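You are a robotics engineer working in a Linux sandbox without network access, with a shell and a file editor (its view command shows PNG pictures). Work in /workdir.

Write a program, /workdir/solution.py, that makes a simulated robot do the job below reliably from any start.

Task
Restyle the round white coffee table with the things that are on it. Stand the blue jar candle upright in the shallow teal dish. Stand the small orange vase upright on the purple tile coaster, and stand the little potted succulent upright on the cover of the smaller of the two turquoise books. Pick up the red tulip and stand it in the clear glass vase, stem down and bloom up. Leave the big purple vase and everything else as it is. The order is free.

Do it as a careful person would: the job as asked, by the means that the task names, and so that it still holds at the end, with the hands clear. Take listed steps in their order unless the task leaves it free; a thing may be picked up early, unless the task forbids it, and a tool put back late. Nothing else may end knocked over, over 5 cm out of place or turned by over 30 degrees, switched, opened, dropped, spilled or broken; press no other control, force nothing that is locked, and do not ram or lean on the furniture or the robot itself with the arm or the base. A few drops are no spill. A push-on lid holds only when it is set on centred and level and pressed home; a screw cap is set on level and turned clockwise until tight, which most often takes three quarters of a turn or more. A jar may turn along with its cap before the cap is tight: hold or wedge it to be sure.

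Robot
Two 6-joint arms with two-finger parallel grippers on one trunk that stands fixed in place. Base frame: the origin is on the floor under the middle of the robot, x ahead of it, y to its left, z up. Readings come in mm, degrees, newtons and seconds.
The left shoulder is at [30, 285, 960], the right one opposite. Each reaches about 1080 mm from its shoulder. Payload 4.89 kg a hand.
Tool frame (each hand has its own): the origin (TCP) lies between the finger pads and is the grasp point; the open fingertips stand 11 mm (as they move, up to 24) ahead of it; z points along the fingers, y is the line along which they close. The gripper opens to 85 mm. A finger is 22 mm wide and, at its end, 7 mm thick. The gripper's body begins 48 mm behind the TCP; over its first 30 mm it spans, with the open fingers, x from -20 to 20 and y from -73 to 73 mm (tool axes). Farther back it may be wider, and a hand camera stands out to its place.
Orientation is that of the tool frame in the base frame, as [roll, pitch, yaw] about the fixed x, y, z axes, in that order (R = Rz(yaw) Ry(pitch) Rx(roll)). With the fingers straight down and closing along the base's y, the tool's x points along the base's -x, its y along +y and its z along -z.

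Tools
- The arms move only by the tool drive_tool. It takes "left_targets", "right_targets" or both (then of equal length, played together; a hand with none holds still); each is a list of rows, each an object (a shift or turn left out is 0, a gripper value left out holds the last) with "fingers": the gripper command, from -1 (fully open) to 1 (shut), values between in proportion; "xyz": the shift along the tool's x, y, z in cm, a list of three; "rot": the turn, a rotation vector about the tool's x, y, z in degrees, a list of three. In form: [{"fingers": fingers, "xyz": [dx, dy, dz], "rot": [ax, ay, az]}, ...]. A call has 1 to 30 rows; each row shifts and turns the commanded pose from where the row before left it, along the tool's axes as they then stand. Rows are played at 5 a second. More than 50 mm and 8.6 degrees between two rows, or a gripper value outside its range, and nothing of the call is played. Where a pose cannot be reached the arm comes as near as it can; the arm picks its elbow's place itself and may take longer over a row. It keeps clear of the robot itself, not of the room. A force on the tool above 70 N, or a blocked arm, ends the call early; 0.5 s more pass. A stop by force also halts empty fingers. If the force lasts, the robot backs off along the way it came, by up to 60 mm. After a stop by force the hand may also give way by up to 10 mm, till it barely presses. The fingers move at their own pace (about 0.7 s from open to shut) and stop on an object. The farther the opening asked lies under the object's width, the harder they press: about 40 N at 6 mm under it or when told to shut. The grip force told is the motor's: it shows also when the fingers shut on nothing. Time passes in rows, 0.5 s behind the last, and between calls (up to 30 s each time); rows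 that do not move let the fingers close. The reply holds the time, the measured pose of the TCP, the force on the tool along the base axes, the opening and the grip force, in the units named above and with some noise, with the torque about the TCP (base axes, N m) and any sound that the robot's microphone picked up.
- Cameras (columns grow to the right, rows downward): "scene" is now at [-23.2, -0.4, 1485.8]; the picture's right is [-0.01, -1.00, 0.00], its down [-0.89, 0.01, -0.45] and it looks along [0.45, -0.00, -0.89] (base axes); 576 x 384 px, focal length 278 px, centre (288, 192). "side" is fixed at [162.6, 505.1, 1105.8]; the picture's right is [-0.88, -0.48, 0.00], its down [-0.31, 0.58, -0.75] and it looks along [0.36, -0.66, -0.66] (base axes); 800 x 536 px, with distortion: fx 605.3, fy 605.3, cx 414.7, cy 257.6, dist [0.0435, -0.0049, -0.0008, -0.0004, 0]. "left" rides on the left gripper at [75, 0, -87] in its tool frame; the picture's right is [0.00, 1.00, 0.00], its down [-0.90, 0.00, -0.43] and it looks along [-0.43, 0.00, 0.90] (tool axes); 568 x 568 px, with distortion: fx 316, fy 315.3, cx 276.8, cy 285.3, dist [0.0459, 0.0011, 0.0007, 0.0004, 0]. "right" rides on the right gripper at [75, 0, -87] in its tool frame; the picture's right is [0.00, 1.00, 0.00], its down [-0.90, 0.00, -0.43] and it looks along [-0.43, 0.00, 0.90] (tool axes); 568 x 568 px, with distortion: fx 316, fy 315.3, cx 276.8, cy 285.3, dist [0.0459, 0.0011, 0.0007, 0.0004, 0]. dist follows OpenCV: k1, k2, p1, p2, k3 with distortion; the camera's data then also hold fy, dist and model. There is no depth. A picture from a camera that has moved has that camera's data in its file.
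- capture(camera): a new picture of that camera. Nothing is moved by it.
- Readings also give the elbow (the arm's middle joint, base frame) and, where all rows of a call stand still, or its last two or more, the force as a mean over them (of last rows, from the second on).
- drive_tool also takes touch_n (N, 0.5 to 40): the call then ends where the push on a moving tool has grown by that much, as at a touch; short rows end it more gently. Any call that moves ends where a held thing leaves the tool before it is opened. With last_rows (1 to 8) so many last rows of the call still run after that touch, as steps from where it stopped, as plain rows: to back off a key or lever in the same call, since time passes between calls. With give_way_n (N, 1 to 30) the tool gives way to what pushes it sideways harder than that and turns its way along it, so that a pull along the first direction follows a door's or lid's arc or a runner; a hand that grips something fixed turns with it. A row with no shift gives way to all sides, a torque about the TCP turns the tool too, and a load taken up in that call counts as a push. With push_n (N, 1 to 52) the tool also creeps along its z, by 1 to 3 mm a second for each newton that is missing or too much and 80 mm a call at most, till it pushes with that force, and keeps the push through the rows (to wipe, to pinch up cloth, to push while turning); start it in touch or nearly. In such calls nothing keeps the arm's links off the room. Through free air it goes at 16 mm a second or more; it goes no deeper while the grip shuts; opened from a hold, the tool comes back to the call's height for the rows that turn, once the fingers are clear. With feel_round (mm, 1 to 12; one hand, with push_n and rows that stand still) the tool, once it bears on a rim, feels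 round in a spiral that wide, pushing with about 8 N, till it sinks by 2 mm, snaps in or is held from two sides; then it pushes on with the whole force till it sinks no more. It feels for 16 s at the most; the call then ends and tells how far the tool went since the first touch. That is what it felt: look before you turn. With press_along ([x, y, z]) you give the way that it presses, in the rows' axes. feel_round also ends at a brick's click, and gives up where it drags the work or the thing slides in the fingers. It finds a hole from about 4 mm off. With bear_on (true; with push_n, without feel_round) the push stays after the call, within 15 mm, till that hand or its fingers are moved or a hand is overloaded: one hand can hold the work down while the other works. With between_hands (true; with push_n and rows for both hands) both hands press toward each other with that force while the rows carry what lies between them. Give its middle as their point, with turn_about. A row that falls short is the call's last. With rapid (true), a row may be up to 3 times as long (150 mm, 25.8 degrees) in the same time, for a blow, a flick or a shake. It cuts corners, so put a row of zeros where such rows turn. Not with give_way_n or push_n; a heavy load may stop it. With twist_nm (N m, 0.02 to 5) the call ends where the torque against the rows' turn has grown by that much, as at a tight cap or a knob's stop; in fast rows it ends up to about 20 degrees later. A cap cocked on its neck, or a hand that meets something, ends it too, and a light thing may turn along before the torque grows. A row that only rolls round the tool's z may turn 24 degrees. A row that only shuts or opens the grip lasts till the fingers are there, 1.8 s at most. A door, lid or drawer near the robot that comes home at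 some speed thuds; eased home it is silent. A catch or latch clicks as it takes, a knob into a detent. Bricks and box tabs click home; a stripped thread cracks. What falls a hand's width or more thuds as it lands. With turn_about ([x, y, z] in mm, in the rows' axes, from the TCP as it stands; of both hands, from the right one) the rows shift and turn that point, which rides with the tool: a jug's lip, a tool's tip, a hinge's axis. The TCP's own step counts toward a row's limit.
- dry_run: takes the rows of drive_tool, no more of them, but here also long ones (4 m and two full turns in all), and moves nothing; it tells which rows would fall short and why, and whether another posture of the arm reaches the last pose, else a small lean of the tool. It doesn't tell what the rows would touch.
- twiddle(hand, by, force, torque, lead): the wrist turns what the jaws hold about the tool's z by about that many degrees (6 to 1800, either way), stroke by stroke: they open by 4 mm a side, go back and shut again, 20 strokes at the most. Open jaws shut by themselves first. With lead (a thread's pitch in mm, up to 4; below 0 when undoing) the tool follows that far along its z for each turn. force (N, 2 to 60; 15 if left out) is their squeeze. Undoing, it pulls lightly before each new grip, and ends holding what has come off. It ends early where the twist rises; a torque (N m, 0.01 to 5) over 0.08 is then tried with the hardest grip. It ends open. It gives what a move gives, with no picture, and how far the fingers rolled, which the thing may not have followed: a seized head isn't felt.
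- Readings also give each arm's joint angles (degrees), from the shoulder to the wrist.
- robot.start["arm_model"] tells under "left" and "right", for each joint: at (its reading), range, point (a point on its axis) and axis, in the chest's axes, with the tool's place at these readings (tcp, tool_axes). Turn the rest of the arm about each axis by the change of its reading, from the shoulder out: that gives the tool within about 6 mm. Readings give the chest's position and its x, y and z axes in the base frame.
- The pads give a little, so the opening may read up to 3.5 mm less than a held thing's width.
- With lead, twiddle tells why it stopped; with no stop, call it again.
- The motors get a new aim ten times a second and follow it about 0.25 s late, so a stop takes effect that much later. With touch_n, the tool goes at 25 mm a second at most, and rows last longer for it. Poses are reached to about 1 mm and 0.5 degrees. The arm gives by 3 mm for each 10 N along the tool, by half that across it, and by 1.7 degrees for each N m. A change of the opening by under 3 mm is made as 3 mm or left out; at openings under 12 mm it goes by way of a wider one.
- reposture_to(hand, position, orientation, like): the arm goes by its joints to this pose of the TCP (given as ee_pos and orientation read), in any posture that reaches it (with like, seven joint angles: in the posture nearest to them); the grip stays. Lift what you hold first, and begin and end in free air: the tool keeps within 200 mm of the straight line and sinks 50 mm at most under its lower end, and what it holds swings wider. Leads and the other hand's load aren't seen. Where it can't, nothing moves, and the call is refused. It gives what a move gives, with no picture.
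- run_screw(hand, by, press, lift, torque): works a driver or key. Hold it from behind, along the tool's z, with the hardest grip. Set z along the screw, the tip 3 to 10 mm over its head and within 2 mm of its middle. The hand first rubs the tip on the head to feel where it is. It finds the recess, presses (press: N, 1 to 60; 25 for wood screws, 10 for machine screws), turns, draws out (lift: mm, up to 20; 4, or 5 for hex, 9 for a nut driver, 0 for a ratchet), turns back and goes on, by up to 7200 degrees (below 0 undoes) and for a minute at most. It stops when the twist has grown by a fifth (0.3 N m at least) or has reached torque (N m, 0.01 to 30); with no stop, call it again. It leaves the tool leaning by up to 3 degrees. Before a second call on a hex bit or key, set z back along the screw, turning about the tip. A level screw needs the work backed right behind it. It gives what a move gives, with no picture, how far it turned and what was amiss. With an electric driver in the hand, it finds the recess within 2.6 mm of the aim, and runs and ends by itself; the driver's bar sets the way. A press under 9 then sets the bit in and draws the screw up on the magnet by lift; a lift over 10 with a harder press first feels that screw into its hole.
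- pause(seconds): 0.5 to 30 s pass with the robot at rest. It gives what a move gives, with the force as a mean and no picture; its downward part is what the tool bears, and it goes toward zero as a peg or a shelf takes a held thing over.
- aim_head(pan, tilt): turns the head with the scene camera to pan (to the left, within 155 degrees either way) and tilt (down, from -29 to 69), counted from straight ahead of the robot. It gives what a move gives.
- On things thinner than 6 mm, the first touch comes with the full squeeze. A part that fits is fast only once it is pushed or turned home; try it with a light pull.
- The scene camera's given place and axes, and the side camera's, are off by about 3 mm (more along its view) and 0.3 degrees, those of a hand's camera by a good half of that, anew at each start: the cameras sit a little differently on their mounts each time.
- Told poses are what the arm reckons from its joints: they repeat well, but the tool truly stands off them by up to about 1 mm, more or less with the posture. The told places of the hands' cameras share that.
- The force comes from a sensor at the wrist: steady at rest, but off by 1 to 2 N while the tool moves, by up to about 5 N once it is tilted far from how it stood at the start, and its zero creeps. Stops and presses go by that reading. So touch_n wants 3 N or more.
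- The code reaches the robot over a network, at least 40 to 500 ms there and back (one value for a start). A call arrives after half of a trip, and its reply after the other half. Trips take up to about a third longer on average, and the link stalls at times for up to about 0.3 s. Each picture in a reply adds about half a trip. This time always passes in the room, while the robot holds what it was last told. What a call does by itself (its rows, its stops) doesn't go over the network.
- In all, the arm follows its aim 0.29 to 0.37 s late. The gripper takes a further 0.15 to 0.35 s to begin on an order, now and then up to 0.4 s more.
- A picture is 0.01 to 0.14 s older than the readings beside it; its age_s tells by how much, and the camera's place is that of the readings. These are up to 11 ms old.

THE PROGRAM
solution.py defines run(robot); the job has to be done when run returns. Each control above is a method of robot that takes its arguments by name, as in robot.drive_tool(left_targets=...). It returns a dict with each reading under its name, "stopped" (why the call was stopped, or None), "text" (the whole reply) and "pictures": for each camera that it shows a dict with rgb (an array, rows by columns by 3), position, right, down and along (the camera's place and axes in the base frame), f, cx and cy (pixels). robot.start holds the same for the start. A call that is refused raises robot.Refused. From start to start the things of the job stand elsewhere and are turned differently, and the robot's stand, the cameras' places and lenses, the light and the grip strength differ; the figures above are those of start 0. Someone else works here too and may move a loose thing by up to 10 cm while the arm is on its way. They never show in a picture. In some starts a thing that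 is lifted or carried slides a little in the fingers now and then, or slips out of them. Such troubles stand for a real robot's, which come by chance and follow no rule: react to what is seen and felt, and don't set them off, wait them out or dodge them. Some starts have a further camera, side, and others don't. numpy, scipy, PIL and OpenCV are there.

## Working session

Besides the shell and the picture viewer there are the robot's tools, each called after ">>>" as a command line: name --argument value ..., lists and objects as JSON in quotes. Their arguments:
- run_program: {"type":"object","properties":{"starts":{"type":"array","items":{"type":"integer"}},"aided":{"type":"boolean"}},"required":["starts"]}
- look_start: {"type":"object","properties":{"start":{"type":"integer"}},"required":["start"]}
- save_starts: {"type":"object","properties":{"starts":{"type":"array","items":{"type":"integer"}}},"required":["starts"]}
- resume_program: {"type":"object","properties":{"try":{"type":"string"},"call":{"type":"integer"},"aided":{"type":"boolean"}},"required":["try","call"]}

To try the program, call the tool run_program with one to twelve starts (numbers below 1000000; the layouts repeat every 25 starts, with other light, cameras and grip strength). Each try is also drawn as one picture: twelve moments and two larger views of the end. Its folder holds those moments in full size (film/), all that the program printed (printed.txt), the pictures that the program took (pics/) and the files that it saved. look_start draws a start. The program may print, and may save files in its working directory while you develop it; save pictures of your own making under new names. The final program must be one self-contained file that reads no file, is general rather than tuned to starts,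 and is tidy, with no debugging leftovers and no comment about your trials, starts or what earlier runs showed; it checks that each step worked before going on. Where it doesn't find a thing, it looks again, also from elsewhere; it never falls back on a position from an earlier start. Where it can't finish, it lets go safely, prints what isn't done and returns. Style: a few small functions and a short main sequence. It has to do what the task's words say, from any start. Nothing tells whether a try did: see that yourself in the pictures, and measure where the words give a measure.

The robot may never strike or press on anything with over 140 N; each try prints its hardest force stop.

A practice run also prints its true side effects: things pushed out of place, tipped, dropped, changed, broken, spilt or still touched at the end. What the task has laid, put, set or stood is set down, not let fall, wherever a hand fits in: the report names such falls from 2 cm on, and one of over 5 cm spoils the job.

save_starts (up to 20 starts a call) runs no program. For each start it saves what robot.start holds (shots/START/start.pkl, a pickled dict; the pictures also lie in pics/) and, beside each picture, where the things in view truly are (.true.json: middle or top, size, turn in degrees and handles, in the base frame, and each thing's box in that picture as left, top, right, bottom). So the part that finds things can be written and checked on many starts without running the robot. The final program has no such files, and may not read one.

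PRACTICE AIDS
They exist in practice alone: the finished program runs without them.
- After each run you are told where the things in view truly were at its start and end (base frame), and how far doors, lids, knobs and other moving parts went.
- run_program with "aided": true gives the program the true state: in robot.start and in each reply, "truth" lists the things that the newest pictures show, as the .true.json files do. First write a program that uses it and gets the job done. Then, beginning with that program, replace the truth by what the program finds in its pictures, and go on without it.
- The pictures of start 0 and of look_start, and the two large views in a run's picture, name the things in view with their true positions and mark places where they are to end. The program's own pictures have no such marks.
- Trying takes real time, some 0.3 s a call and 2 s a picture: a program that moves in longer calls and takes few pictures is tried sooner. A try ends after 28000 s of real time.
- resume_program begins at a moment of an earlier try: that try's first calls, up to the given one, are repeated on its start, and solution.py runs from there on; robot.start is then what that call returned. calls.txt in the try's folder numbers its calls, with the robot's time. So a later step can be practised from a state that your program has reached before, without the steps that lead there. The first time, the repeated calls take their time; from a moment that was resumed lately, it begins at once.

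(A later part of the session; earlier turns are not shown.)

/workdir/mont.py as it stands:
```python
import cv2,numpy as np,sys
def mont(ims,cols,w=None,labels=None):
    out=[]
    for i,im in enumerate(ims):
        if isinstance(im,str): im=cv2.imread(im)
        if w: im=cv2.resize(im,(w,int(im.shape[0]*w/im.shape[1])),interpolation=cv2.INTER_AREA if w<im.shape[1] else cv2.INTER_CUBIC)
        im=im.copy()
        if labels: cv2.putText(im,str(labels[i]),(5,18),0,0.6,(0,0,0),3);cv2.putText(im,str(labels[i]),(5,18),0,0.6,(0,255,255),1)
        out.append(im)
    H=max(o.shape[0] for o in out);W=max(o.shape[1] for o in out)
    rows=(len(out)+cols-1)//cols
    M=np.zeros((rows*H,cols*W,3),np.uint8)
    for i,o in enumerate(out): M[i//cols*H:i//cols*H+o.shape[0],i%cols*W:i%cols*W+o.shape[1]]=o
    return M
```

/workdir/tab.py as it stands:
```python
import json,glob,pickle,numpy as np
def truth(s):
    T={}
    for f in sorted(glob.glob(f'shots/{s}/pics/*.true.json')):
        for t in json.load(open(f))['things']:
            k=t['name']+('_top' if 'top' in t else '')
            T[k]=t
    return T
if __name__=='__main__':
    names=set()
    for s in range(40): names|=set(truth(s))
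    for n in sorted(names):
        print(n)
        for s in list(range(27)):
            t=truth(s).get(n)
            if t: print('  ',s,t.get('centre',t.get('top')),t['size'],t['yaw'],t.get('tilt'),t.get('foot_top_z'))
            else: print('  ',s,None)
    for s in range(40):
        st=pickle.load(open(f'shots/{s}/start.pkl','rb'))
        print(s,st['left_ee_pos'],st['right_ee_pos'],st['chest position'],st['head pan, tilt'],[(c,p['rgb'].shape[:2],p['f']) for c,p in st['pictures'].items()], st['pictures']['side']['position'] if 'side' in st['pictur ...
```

View /workdir/v/a.png

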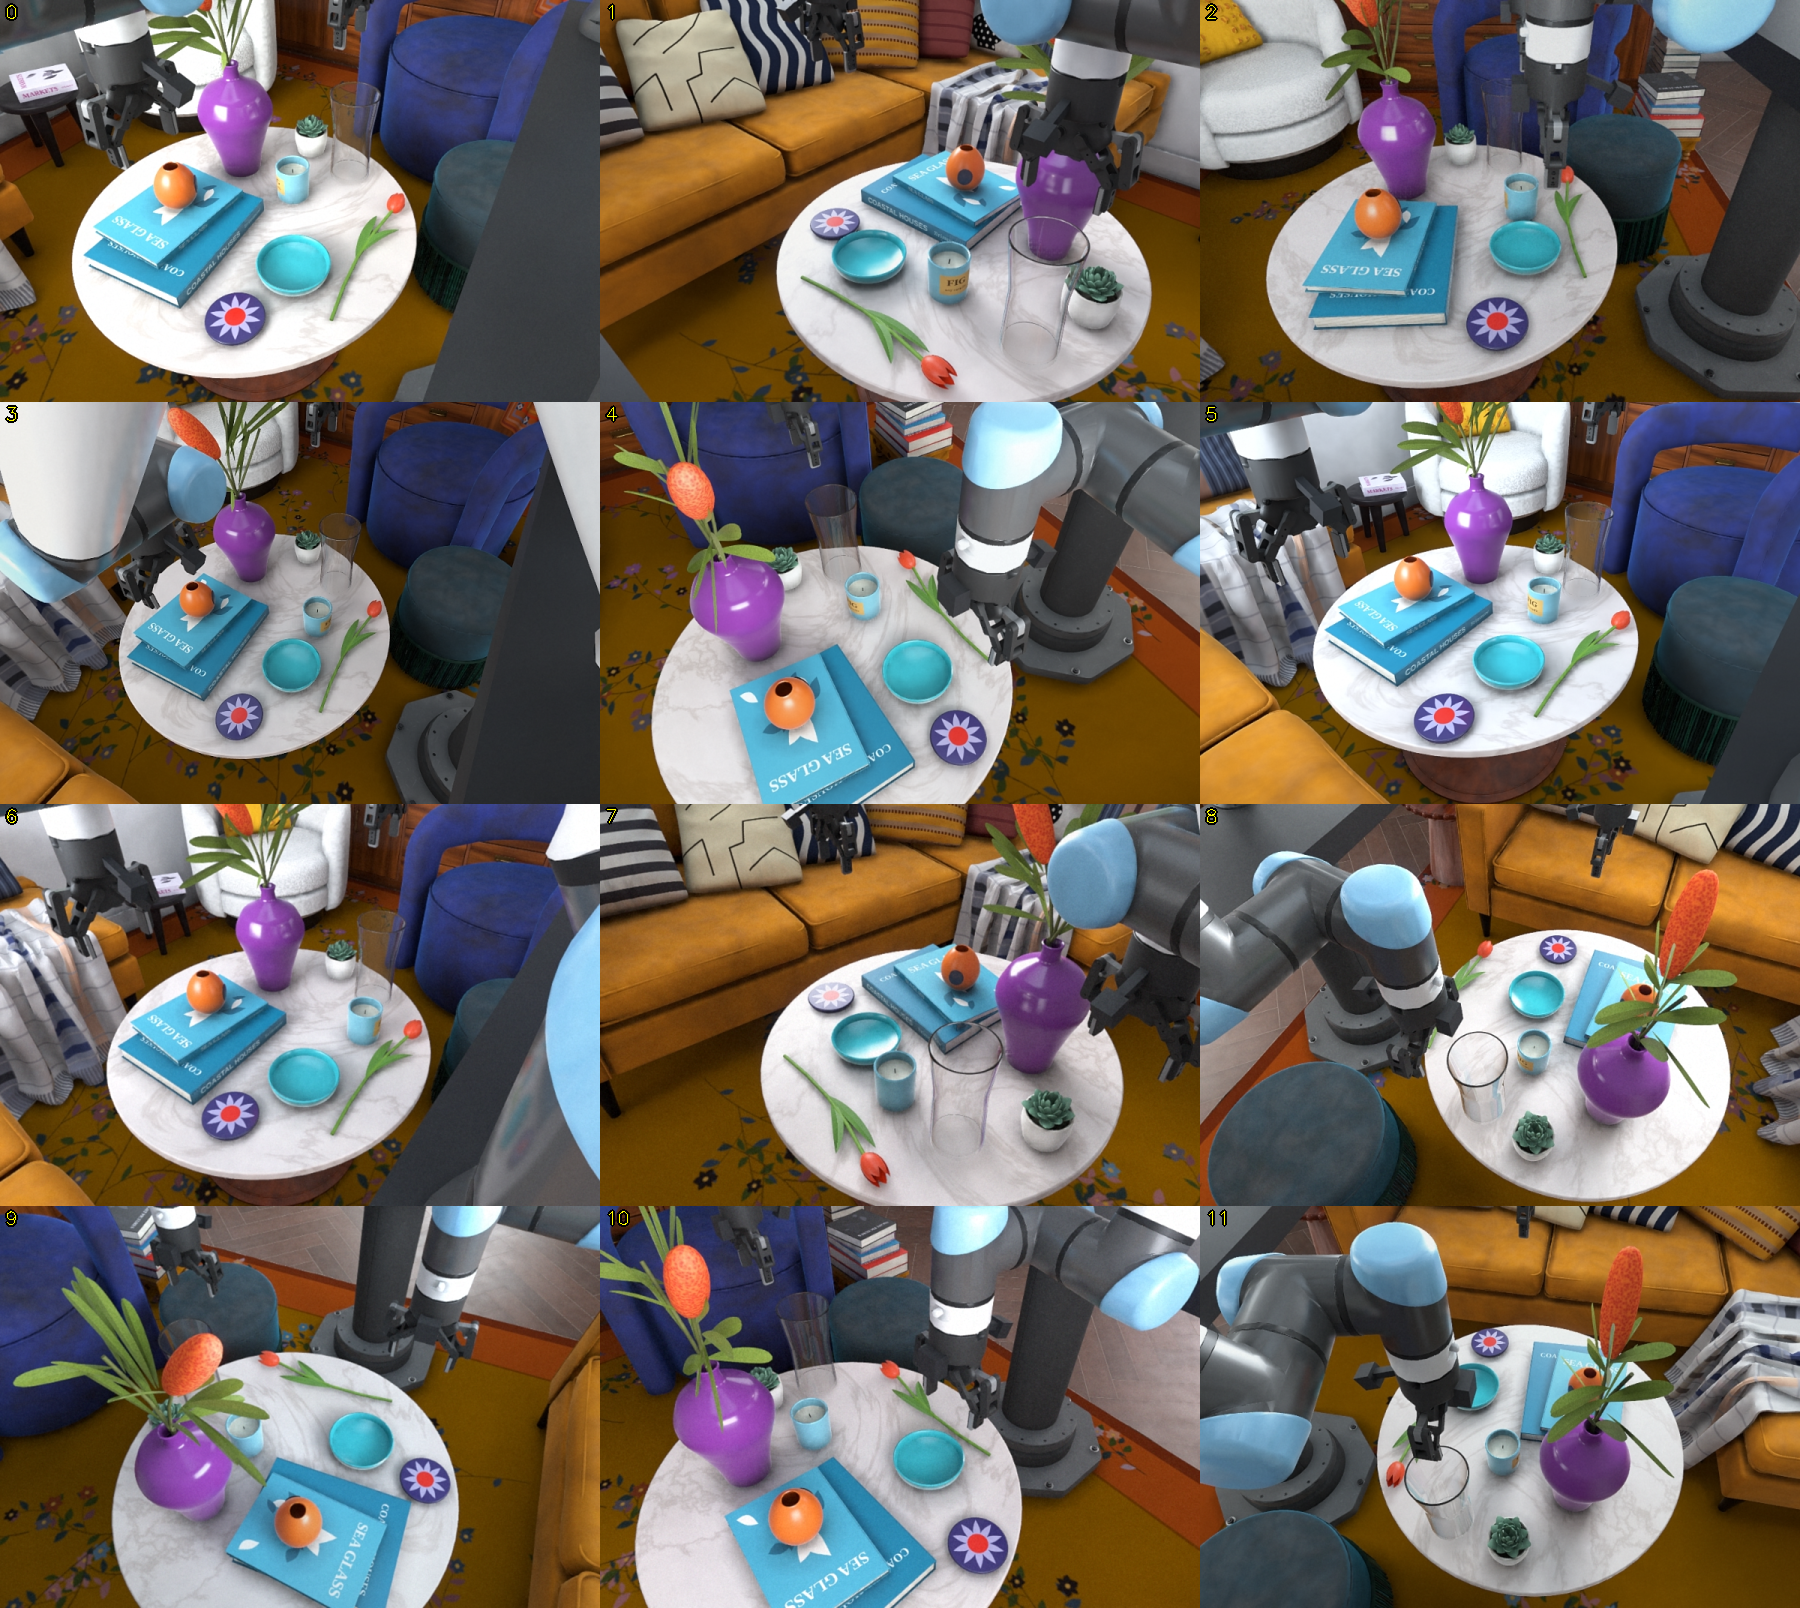

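View /workdir/v/b.png

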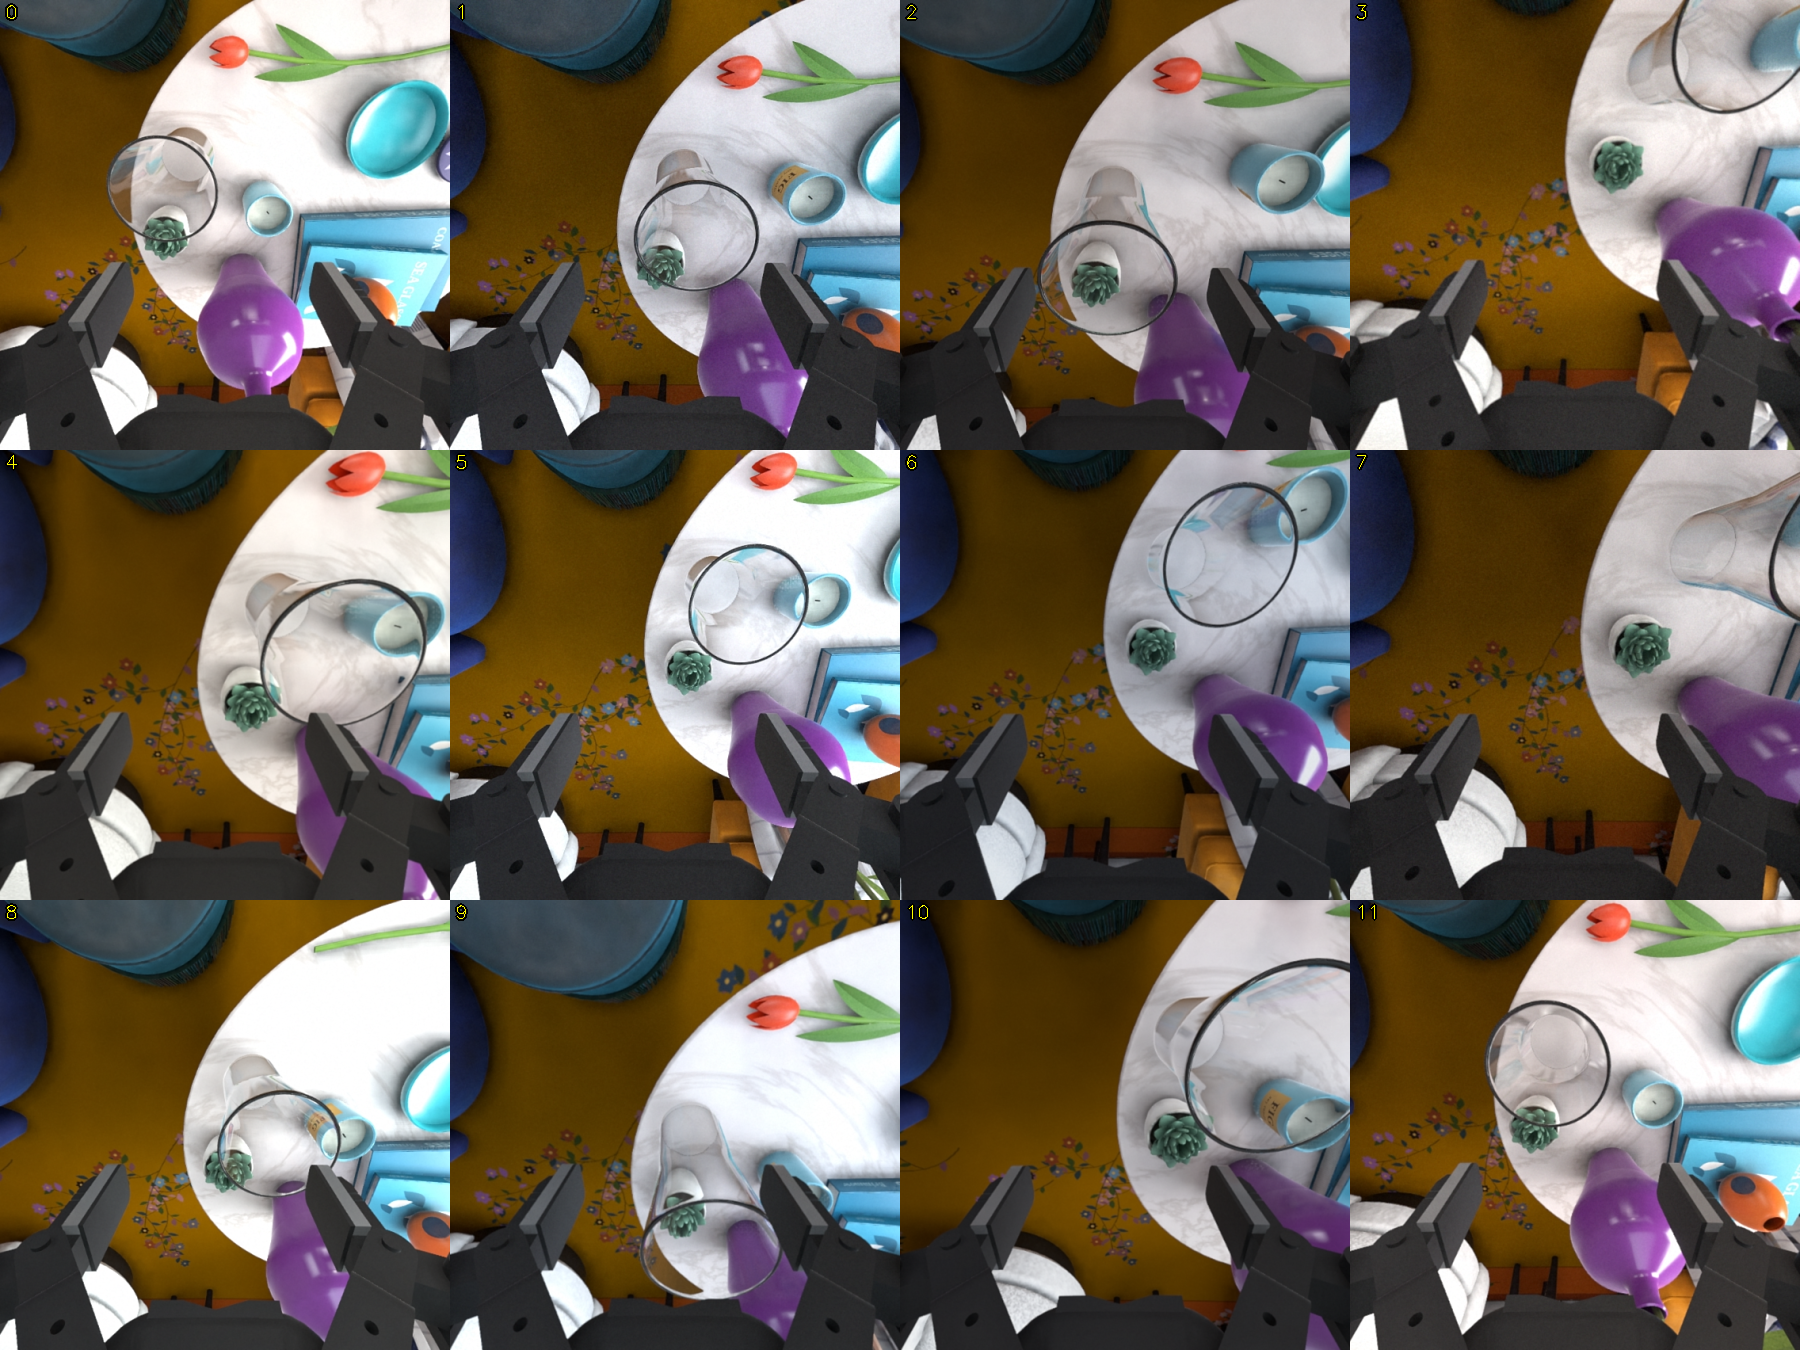

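View /workdir/v/c.png

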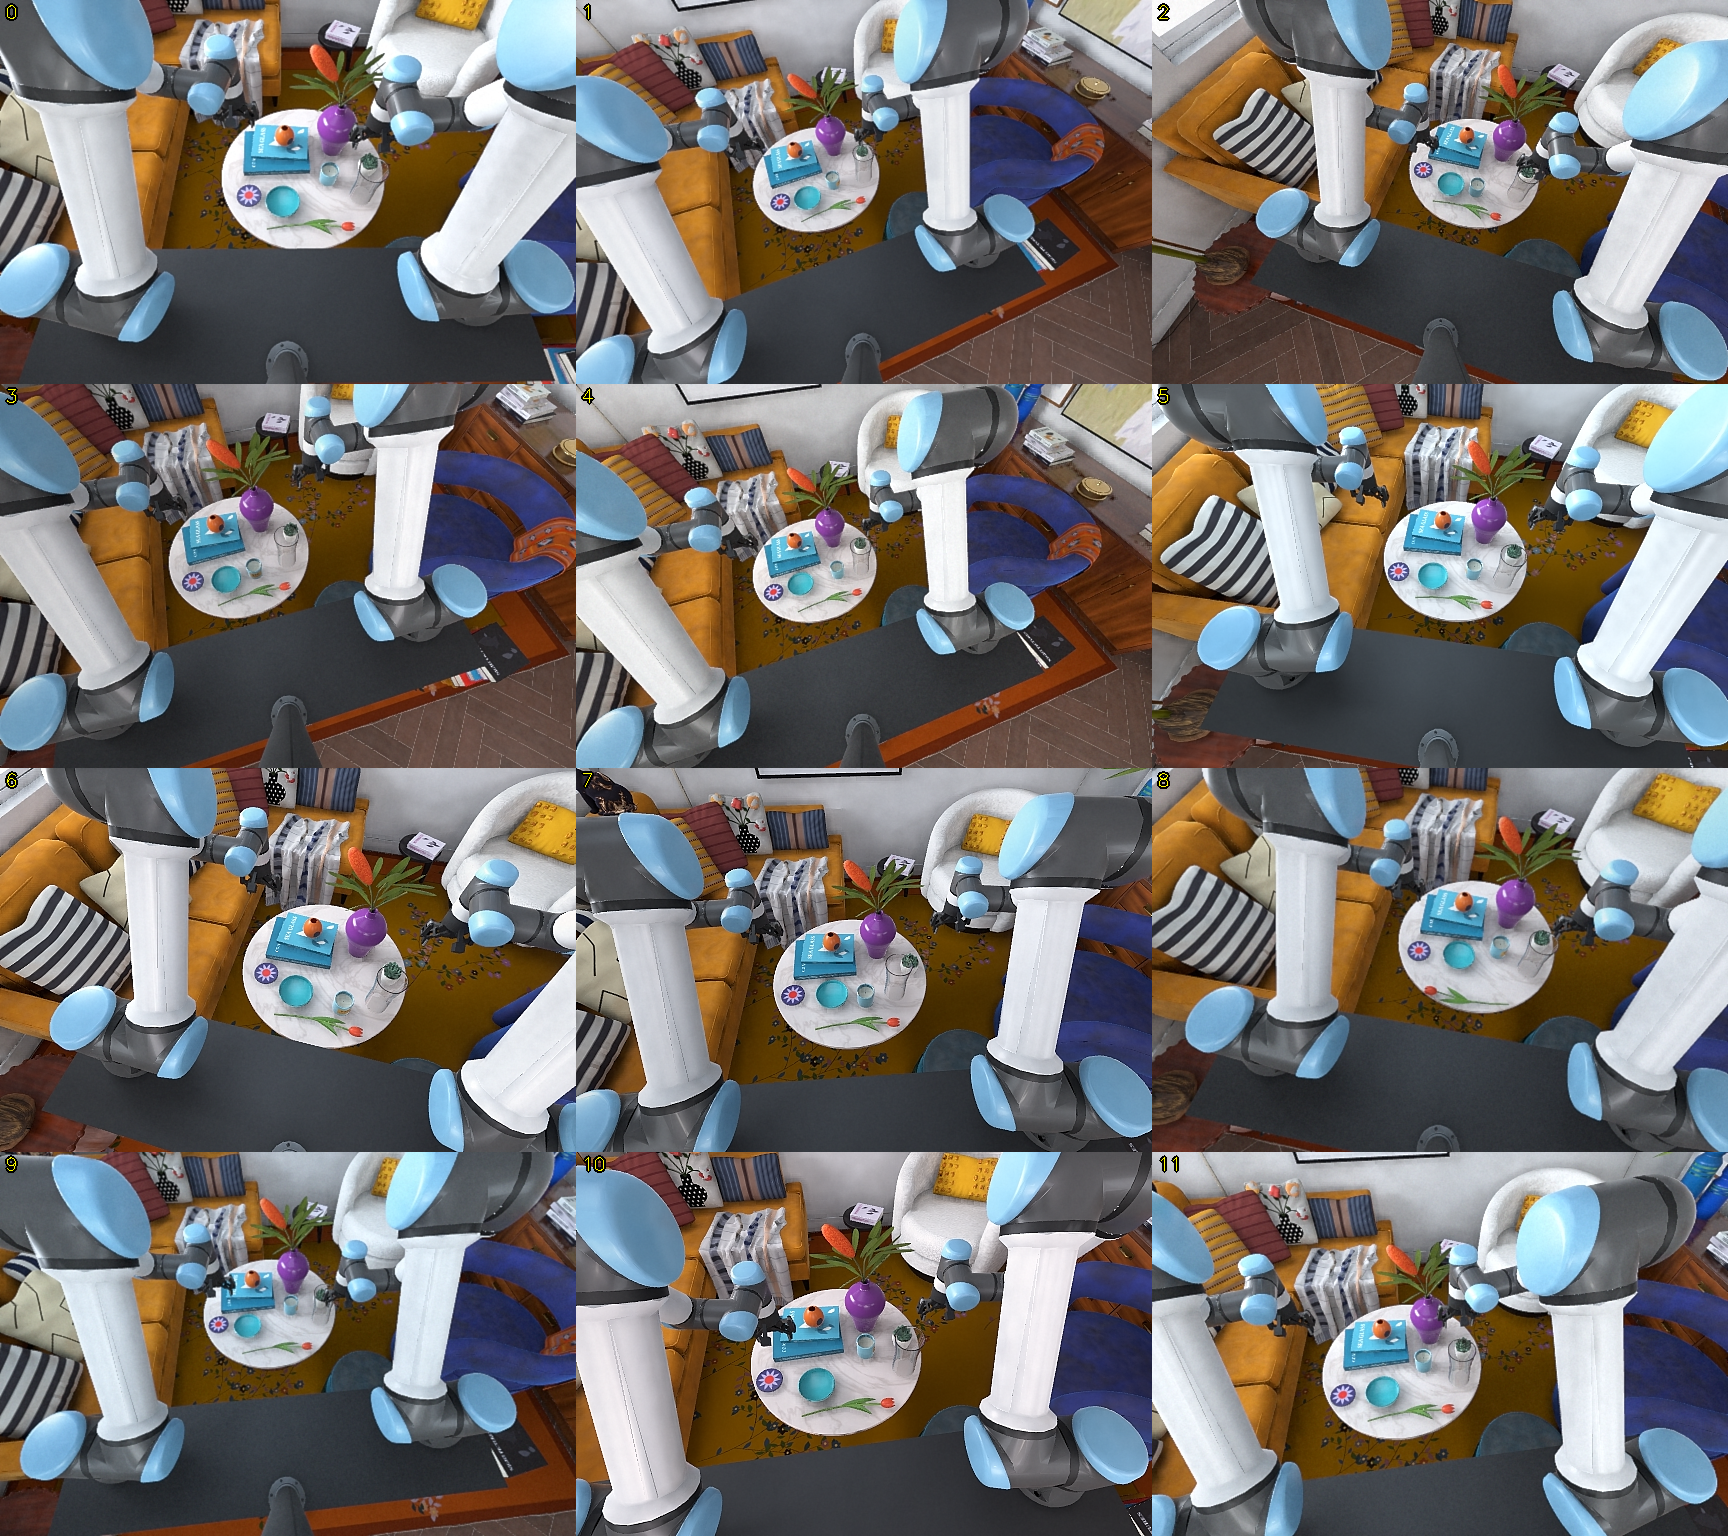

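```bash
cd /workdir; cat > crops.py <<'E'
from mont import *
import json
def crops(name,cam,S,pad=12,w=300):
    out=[];lab=[]
    for s in S:
        try: T=json.load(open(f'shots/{s}/pics/000_{cam}.true.json'))['things']
        except: continue
        for t in T:
            if t['name']==name and 'box' in t:
                im=cv2.imread(f'shots/{s}/pics/000_{cam}.png')
                l,tp,r,b=t['box']; c=((l+r)/2,(tp+b)/2); h=max(r-l,b-tp)/2+pad
                k=w/(2*h)
                M=np.array([[k,0,w/2-k*c[0]],[0,k,w/2-k*c[1]]])
                out.append(cv2.warpAffine(im,M,(w,w),flags=cv2.INTER_CUBIC));lab.append(s)
    return out,lab
if __name__=='__main__':
    S=[1,2,7,13,21,35]
    O=[];L=[]
    for n in ['small orange vase','succulent','jar candle','teal dish']:
        o,l=crops(n,'side',S); O+=o+[np.zeros((300,300,3),np.uint8)]*(6-len(o));L+=l+['']*(6-len(o))
    cv2.imwrite('v/a.png',mont(O,6,None,L))
E
python3 crops.py
```

```text
(no output)
```

View /workdir/v/a.png

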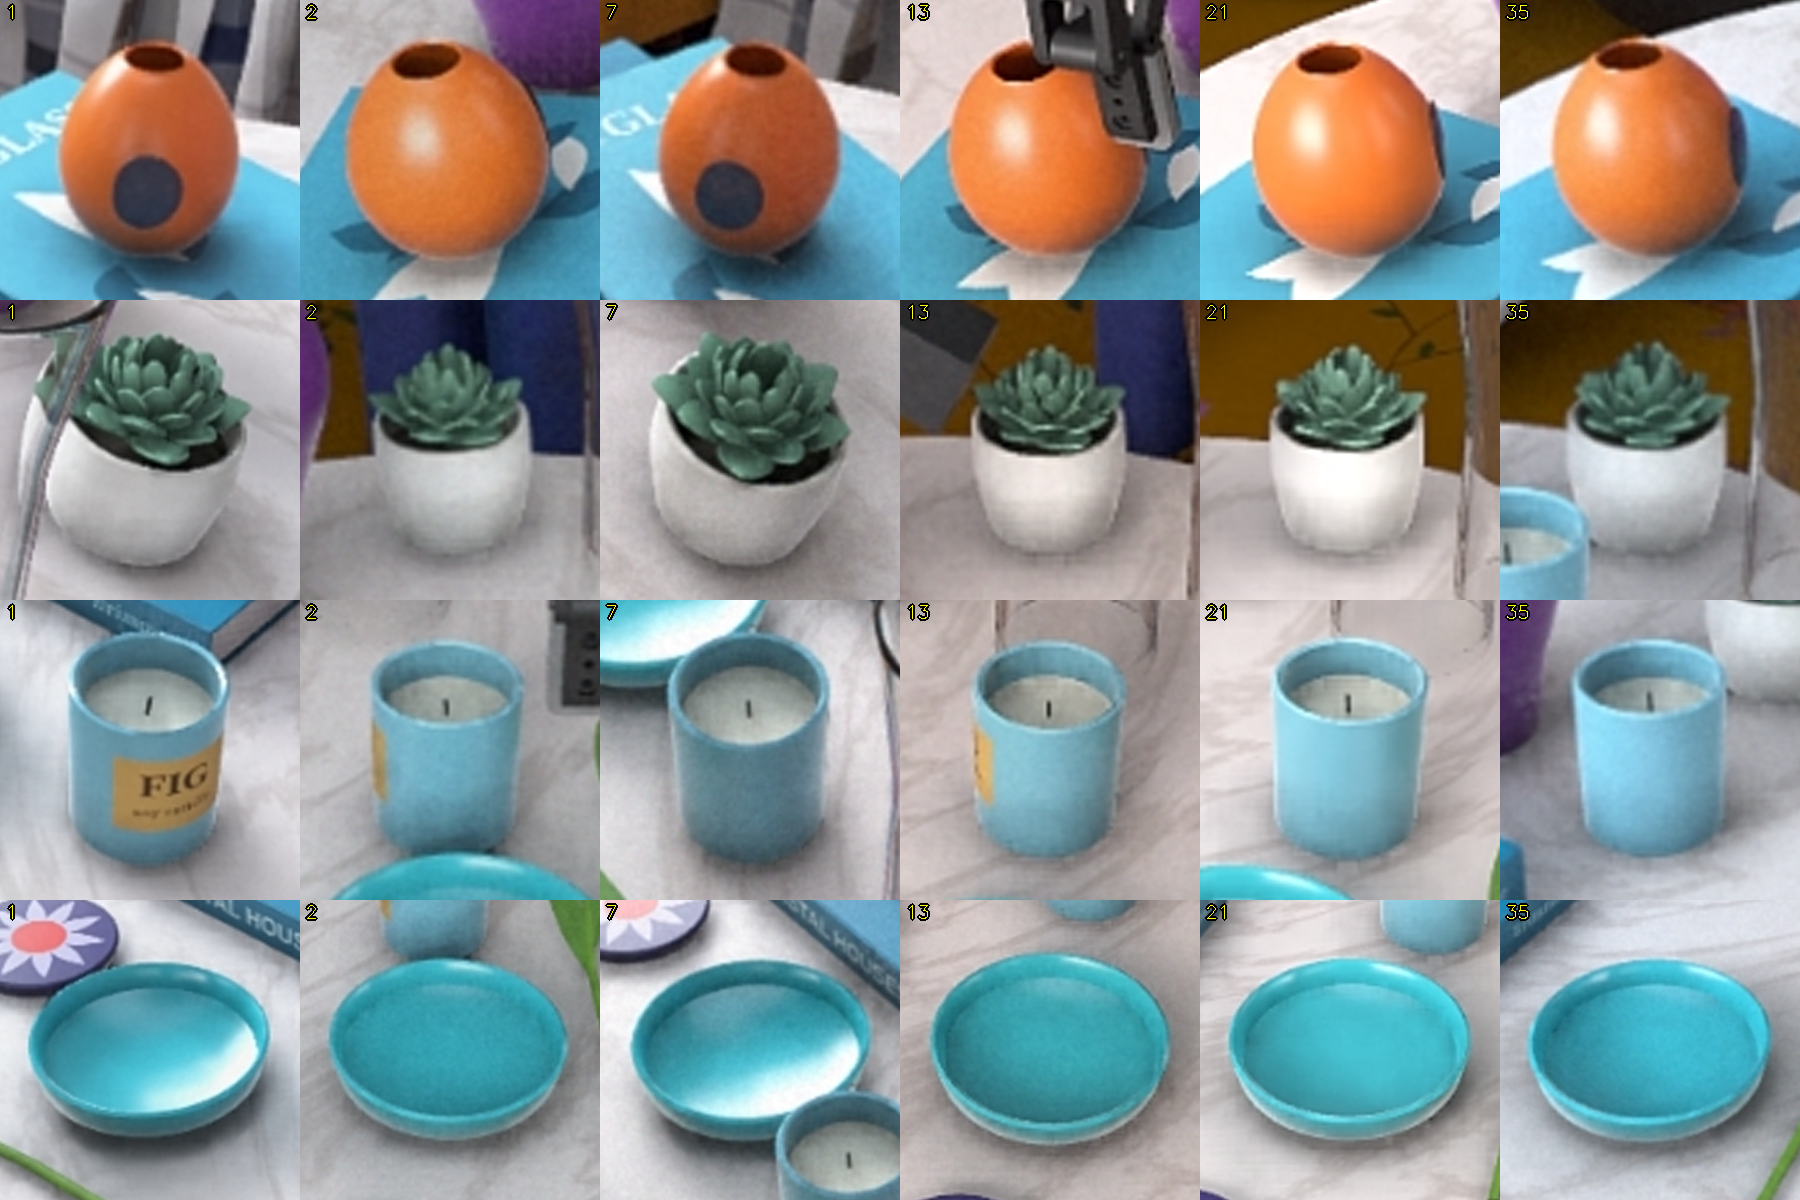

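```bash
cd /workdir; cat > cam.py <<'E'
import numpy as np,cv2,pickle
from tab import truth
def load(s): return pickle.load(open(f'shots/{s}/start.pkl','rb'))
def proj(p,X):
    X=np.asarray(X,float); d=X-p['position']
    z=d@p['along']; x=d@p['right']/z; y=d@p['down']/z
    if 'dist' in p and p['dist'] is not None:
        k1,k2,p1,p2,k3=p['dist']; r2=x*x+y*y; k=1+k1*r2+k2*r2*r2+k3*r2**3
        x,y=x*k+2*p1*x*y+p2*(r2+2*x*x),y*k+p1*(r2+2*y*y)+2*p2*x*y
    return np.stack([p['f']*x+p['cx'],p.get('fy',p['f'])*y+p['cy']],-1)
E
cat > prof.py <<'E'
from cam import *
from mont import *
# view warped on the vertical plane through the thing's axis, facing the camera
def plane_view(p,c,z0,z1,hw,k=4):
    d=np.array(c[:2])-p['position'][:2]; d/=np.linalg.norm(d); r=np.array([d[1],-d[0],0])
    u=np.arange(-hw,hw,1/k); z=np.arange(z1,z0,-1/k)
    X=np.array([c[0],c[1],0])+u[None,:,None]*r+z[:,None,None]*np.array([0,0,1.])
    uv=proj(p,X).astype(np.float32)
    im=cv2.remap(p['rgb'][...,::-1].copy(),uv[...,0],uv[...,1],cv2.INTER_CUBIC)
    for a in range(-hw,hw,10): cv2.line(im,(int((a+hw)*k),0),(int((a+hw)*k),12),(0,255,255),1)
    return im
import sys
for s in [1,2,7,13,21,35,5,19]:
    st=load(s);T=truth(s);p=st['pictures']['side']
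    c=T['small orange vase']['centre']
    hsv=cv2.cvtColor(p['rgb'],cv2.COLOR_RGB2HSV)
    v=plane_view(p,c,430,580,60,8).astype(float)
    m=(v[...,2]-v[...,0])
    w=[(m[i]>20).sum()/8 for i in range(0,m.shape[0])]
    el=np.degrees(np.arctan2(p['position'][2]-500,np.linalg.norm(p['position'][:2]-c[:2])))
    # width of run containing the centre
    ws=[]
    for i in range(m.shape[0]):
        r=m[i]>25;j=480
        if not r[j]: ws.append(0);continue
        a=j
        while a>0 and r[a]:a-=1
        b=j
        while b<959 and r[b]:b+=1
        ws.append((b-a)/8)
    ws=np.array(ws)
    print(s,round(el),[ (580-i//8,ws[i]) for i in range(8*20,8*140,80)])
E
python3 prof.py | sed 's/np.float64//g'
```

```text
1 30 [(560, (0.0)), (550, (41.375)), (540, (45.5)), (530, (68.5)), (520, (78.25)), (510, (83.625)), (500, (85.0)), (490, (0.0)), (480, (0.0)), (470, (0.0)), (460, (0.0)), (450, (43.0))]
2 37 [(560, (0.0)), (550, (44.25)), (540, (58.625)), (530, (70.125)), (520, (78.75)), (510, (82.75)), (500, (85.75)), (490, (86.0)), (480, (83.5)), (470, (78.375)), (460, (70.25)), (450, (56.75))]
7 35 [(560, (16.125)), (550, (42.75)), (540, (59.625)), (530, (71.125)), (520, (79.0)), (510, (82.5)), (500, (84.375)), (490, (48.5)), (480, (0.0)), (470, (0.0)), (460, (0.0)), (450, (32.5))]
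13 38 [(560, (13.25)), (550, (28.25)), (540, (52.875)), (530, (64.875)), (520, (66.625)), (510, (69.375)), (500, (71.75)), (490, (82.125)), (480, (83.25)), (470, (78.875)), (460, (71.375)), (450, (58.625))]
21 32 [(560, (23.25)), (550, (49.375)), (540, (62.875)), (530, (75.0)), (520, (81.25)), (510, (82.625)), (500, (82.625)), (490, (82.25)), (480, (80.25)), (470, (74.375)), (460, (62.75)), (450, (45.75))]
35 31 [(560, (71.0)), (550, (48.25)), (540, (62.625)), (530, (73.875)), (520, (54.375)), (510, (80.875)), (500, (78.625)), (490, (77.5)), (480, (75.0)), (470, (70.75)), (460, (57.875)), (450, (30.875))]
5 32 [(560, (65.375)), (550, (45.75)), (540, (61.375)), (530, (72.0)), (520, (51.375)), (510, (80.375)), (500, (78.75)), (490, (77.5)), (480, (75.375)), (470, (72.25)), (460, (61.5)), (450, (39.0))]
19 33 [(560, (10.125)), (550, (34.125)), (540, (60.875)), (530, (72.625)), (520, (80.625)), (510, (83.25)), (500, (82.5)), (490, (82.125)), (480, (80.625)), (470, (75.875)), (460, (65.0)), (450, (48.125))]
```

```bash
cd /workdir
cat > lib0.py <<'E'
import numpy as np, cv2, pickle
from scipy.spatial.transform import Rotation as Rot
def pose_of(r,h): return np.array(r[h+'_ee_pos'],float), Rot.from_euler('xyz',r[h+'_orientation'],degrees=True).as_matrix()
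def orient(yaw,pitch=0):
    """fingers down, camera on the side opposite to heading `yaw`; pitch>0 lifts the fingers toward the heading"""
    return Rot.from_euler('z',yaw,degrees=True).as_matrix()@Rot.from_euler('y',-pitch,degrees=True).as_matrix()@np.diag([-1.,1,-1])
class Bot:
    def __init__(s,robot): s.robot=robot; s.r=robot.start; s.n=0
    def pose(s,h): return pose_of(s.r,h)
    def rows(s,h,way,step,turn):
        p,R=s.pose(h); rows=[]
        for q,Q in way:
            q=np.array(q,float); Q=R if Q is None else Q
            rv=Rot.from_matrix(R.T@Q).as_rotvec(degrees=True)
            n=max(1,int(np.ceil(max(np.linalg.norm(q-p)/step,np.linalg.norm(rv)/turn))))
            d=(q-p)/n
            for i in range(n):
                rows.append({'xyz':[float(x) for x in R.T@d/10],'rot':[float(x) for x in rv/n]})
                R=R@Rot.from_rotvec(rv/n,degrees=True).as_matrix()
            p=q
        return rows
    def go(s,h,*way,step=40,turn=8,**kw):
        rows=s.rows(h,way,step,turn)
        for i in range(0,len(rows),30):
            s.r=s.robot.drive_tool(**{h+'_targets':rows[i:i+30]},**kw)
            if s.r['stopped']: print('STOP',s.r['stopped']); break
        s.log(h,'go',np.round(way[-1][0],1))
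        return s.r
    def grip(s,h,w,n=1):
        s.r=s.robot.drive_tool(**{h+'_targets':[{'fingers':float(np.clip(1-2*w/85,-1,1))}]*n}); s.log(h,'grip',w)
    def pause(s,h,t=1): s.r=s.robot.pause(seconds=t); s.log(h,'pause',t)
    def log(s,h,*a):
        r=s.r; print(r['time'],h,*a,'| at',r[h+'_ee_pos'],r[h+'_orientation'],'F',r[h+'_wrist_force'],'T',r[h+'_wrist_torque'],'w',r[h+'_gripper_width'],r[h+'_grasp_force'],r['stopped'] or '')
    def snap(s,cam,name=None):
        r=s.robot.capture(camera=cam); p=r['pictures'][cam]
        if name: pickle.dump((p,r.get('truth')),open(name+'.pkl','wb'))
        return p
def true(r,name):
    t=r['truth']; t=t['things'] if isinstance(t,dict) else t
    return next((x for x in t if x['name']==name and 'centre' in x),None)
E
cat > e1.py <<'E'
def run(robot):
    b=Bot(robot); print(type(robot.start['truth']))
    V=np.array(true(robot.start,'small orange vase')['centre']); S=np.array(true(robot.start,'succulent')['centre'])
    b.go('right',([500,-450,800],None))
    print(b.r['text'], b.r.keys(), b.r['pictures'].keys())
    # side-on views of the vase with the left hand, camera above the tool
    for k,(yaw,pitch,d,z) in enumerate([(-30,-0,60,700)]):
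        b.go('left',([V[0]-d,V[1]+60,z],orient(0,0))); b.snap('left','v_top')
    R=orient(-20,60)@np.diag([-1.,-1,1])
    print(robot.dry_run(left_targets=b.rows('left',[([560,100,700],orient(-100,0)),([560,100,700],orient(160,0))],100,40))['text'])
    b.go('left',([V[0]-130,V[1]+50,640],orient(-20,30))); b.snap('left','v_30')
    b.go('left',([V[0]-120,V[1]+44,600],orient(-20,50))); b.snap('left','v_50')
    b.go('left',([V[0]-100,V[1]+36,580],orient(-20,60))); b.snap('left','v_60')
    b.snap('side','side0')
    b.go('left',([560,250,760],orient(0,0)))
    b.go('right',([560,-560,700],orient(70,0)))
    b.go('right',([S[0]-10,S[1]-120,580],orient(85,30))); b.snap('right','s_30')
    b.go('right',([S[0]-10,S[1]-110,520],orient(85,55))); b.snap('right','s_55')
    b.snap('side','side1')
    b.go('right',([560,-560,700],orient(70,0)))
E
cat lib0.py e1.py > solution.py
```

```text
(no output)
```

>>> run_program --starts '[0]' --aided true

```text
start 0: the program ran to its end; ended at 19 s after 19 calls; force stops 0; side effects: none; picture: runs/003_start0/film.png
truly, at the start (base frame, mm): jar candle middle [582.0, -183.0, 444.0], turned 110.0 degrees; teal dish middle [465.0, 16.0, 418.0], turned -90.0 degrees; small orange vase middle [750.0, 6.0, 502.0], turned -90.0 degrees; tile coaster middle [500.0, 161.0, 408.0], turned -90.0 degrees; succulent middle [630.0, -359.0, 454.0], turned -90.0 degrees; Sea Glass book middle [755.0, 26.0, 445.0], turned -94.0 degrees; red tulip middle [356.0, -99.0, 421.0], turned -90.0 degrees; glass vase top [500.0, -319.0, 414.0], turned -90.0 degrees; flowering branch middle [753.0, -193.0, 676.0], turned -90.0 degrees; glass vase middle [500.0, -319.0, 512.0], turned -90.0 degrees; purple vase middle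 [750.0, -215.0, 540.0], turned -90.0 degrees; Coastal Houses book middle [720.0, 46.0, 419.0], turned -88.0 degrees
truly, at the end (base frame, mm): jar candle middle [582.0, -183.0, 444.0], turned 110.0 degrees; teal dish middle [465.0, 16.0, 418.0], turned -90.0 degrees; small orange vase middle [750.0, 6.0, 502.0], turned -90.0 degrees; tile coaster middle [500.0, 161.0, 408.0], turned -90.0 degrees; succulent middle [630.0, -359.0, 454.0], turned -90.0 degrees; Sea Glass book middle [755.0, 26.0, 445.0], turned -94.0 degrees; red tulip middle [356.0, -99.0, 421.0], turned -90.0 degrees; glass vase middle [500.0, -319.0, 512.0], turned -90.0 degrees; Coastal Houses book middle [720.0, 46.0, 419.0], turned -88.0 degrees; purple vase middle [750.0, -215.0, 540.0], turned -90.0 degrees
.0]
left_gripper_width: 85.0
left_grasp_force: 0.0
left_joint angles: [12.6, 35.8, 0.0, 106.9, 142.7, 90.0, 12.7]
left_elbow: [301.0, 359.0, 1305.1]
right_ee_pos: [500.3, -450.9, 799.9]
right_orientation: [179.8, 0.0, -180.0]
right_wrist_force: [-0.4, 0.3, 0.3]
right_wrist_torque: [-0.04, -0.06, -0.01]
right_gripper_width: 85.0
right_grasp_force: 0.1
right_joint angles: [-21.8, 14.7, 0.0, 132.4, 147.0, 89.8, -21.8]
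right_elbow: [162.1, -453.0, 1371.1]
right joints allow a turn about the tool's z of: [190.0, -150.0]
chest position: [-0.0, -0.1, 960.0]
chest axes: [[1.0, -0.0001, 0.0], [0.0001, 1.0, 0.0], [0.0, 0.0, 1.0]]
head pan, tilt: [-0.4, 63.3] dict_keys(['stopped', 'text', 'time', 'left_ee_pos', 'left_orientation', 'left_wrist_force', 'left_wrist_torque', 'left_gripper_width', 'left_grasp_force', 'left_joint angles', 'left_elbow', 'right_ee_pos', 'right_orientation', 'right_wrist_force', 'right_wrist_torque', 'right_gripper_width', 'right_grasp_force', 'right_joint angles', 'right_elbow', "right joints allow a turn about the tool's z of", 'chest position', 'chest axes', 'head pan, tilt', 'truth', 'pictures']) dict_keys([])
3.2 left go [690.  66. 700.] | at [689.6, 66.4, 699.5] [179.9, -0.2, -180.0] F [-0.1, 0.3, 0.0] T [-0.05, -0.02, 0.0] w 85.0 0.0 
left hand would fall short: row 6 (row 6: joint 6 at its end (1 is at the shoulder); short by 1.0 mm and 5.0 degrees; another posture of the arm reaches the last pose)
5.1 left go [620.  56. 640.] | at [620.2, 56.1, 640.6] [-179.9, 30.1, 160.0] F [0.6, 0.2, 1.5] T [-0.02, 0.19, -0.01] w 85.0 0.2 
6.5 left go [630.  50. 600.] | at [630.5, 49.0, 600.2] [-180.0, 50.1, 159.8] F [0.5, 1.2, 2.6] T [-0.09, 0.33, -0.1] w 85.0 0.0 
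7.8 left go [650.  42. 580.] | at [650.0, 42.8, 580.2] [-179.8, 60.0, 160.3] F [0.6, 1.5, 2.7] T [-0.08, 0.36, -0.15] w 85.0 0.1 
10.4 left go [560 250 760] | at [558.9, 249.9, 759.8] [180.0, 0.4, -179.7] F [0.0, -0.1, -1.0] T [0.03, 0.0, 0.01] w 85.0 0.1 
12.9 right go [ 560 -560  700] | at [560.0, -560.1, 699.7] [180.0, 0.2, -109.9] F [0.1, 0.6, -0.1] T [-0.08, 0.02, 0.01] w 85.0 0.1 
14.6 right go [ 620. -479.  580.] | at [619.7, -479.3, 580.4] [179.8, 29.7, -95.2] F [2.0, -0.8, -1.2] T [0.19, 0.23, 0.12] w 85.0 0.0 
16.2 right go [ 620. -469.  520.] | at [620.4, -468.5, 520.3] [179.8, 55.0, -95.3] F [3.4, -1.6, -2.8] T [0.42, 0.26, 0.37] w 85.0 0.0 
19.0 right go [ 560 -560  700] | at [559.6, -561.2, 699.0] [-179.8, 0.3, -109.9] F [0.2, 0.0, -0.5] T [-0.01, 0.04, -0.01] w 85.0 0.1
```

```bash
cd /workdir; ls runs/003_start0 runs/003_start0/*/ ; cat runs/003_start0/calls.txt | cut -c1-200 | head -8; python3 -c "
from mont import *
import pickle
N=['v_top','v_30','v_50','v_60','s_30','s_55']
cv2.imwrite('v/a.png',mont([pickle.load(open(f'runs/003_start0/{n}.pkl','rb'))[0]['rgb'][...,::-1] for n in N],3,None,N))
"
```

```text
runs/003_start0:
calls.txt
film
film.png
pics
printed.txt
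s_30.pkl
s_55.pkl
side0.pkl
side1.pkl
solution.py
v_30.pkl
v_50.pkl
v_60.pkl
v_top.pkl

runs/003_start0/film/:
00_0s.png
01_0s.png
02_5s.png
03_5s.png
04_5s.png
05_10s.png
06_10s.png
07_16s.png
08_16s.png
09_16s.png
10_19s.png
11_19s.png

runs/003_start0/pics/:
000_left.json
000_left.png
000_right.json
000_right.png
000_scene.json
000_scene.png
000_side.json
000_side.png
003_left.json
003_left.png
007_left.json
007_left.png
009_left.json
009_left.png
011_left.json
011_left.png
012_side.json
012_side.png
017_right.json
017_right.png
020_right.json
020_right.png
021_side.json
021_side.png
1 1.7 s drive_tool
2 3.2 s drive_tool
3 3.3 s capture
4 3.4 s dry_run
5 5.1 s drive_tool
6 5.2 s capture
7 6.5 s drive_tool
8 6.6 s capture
```

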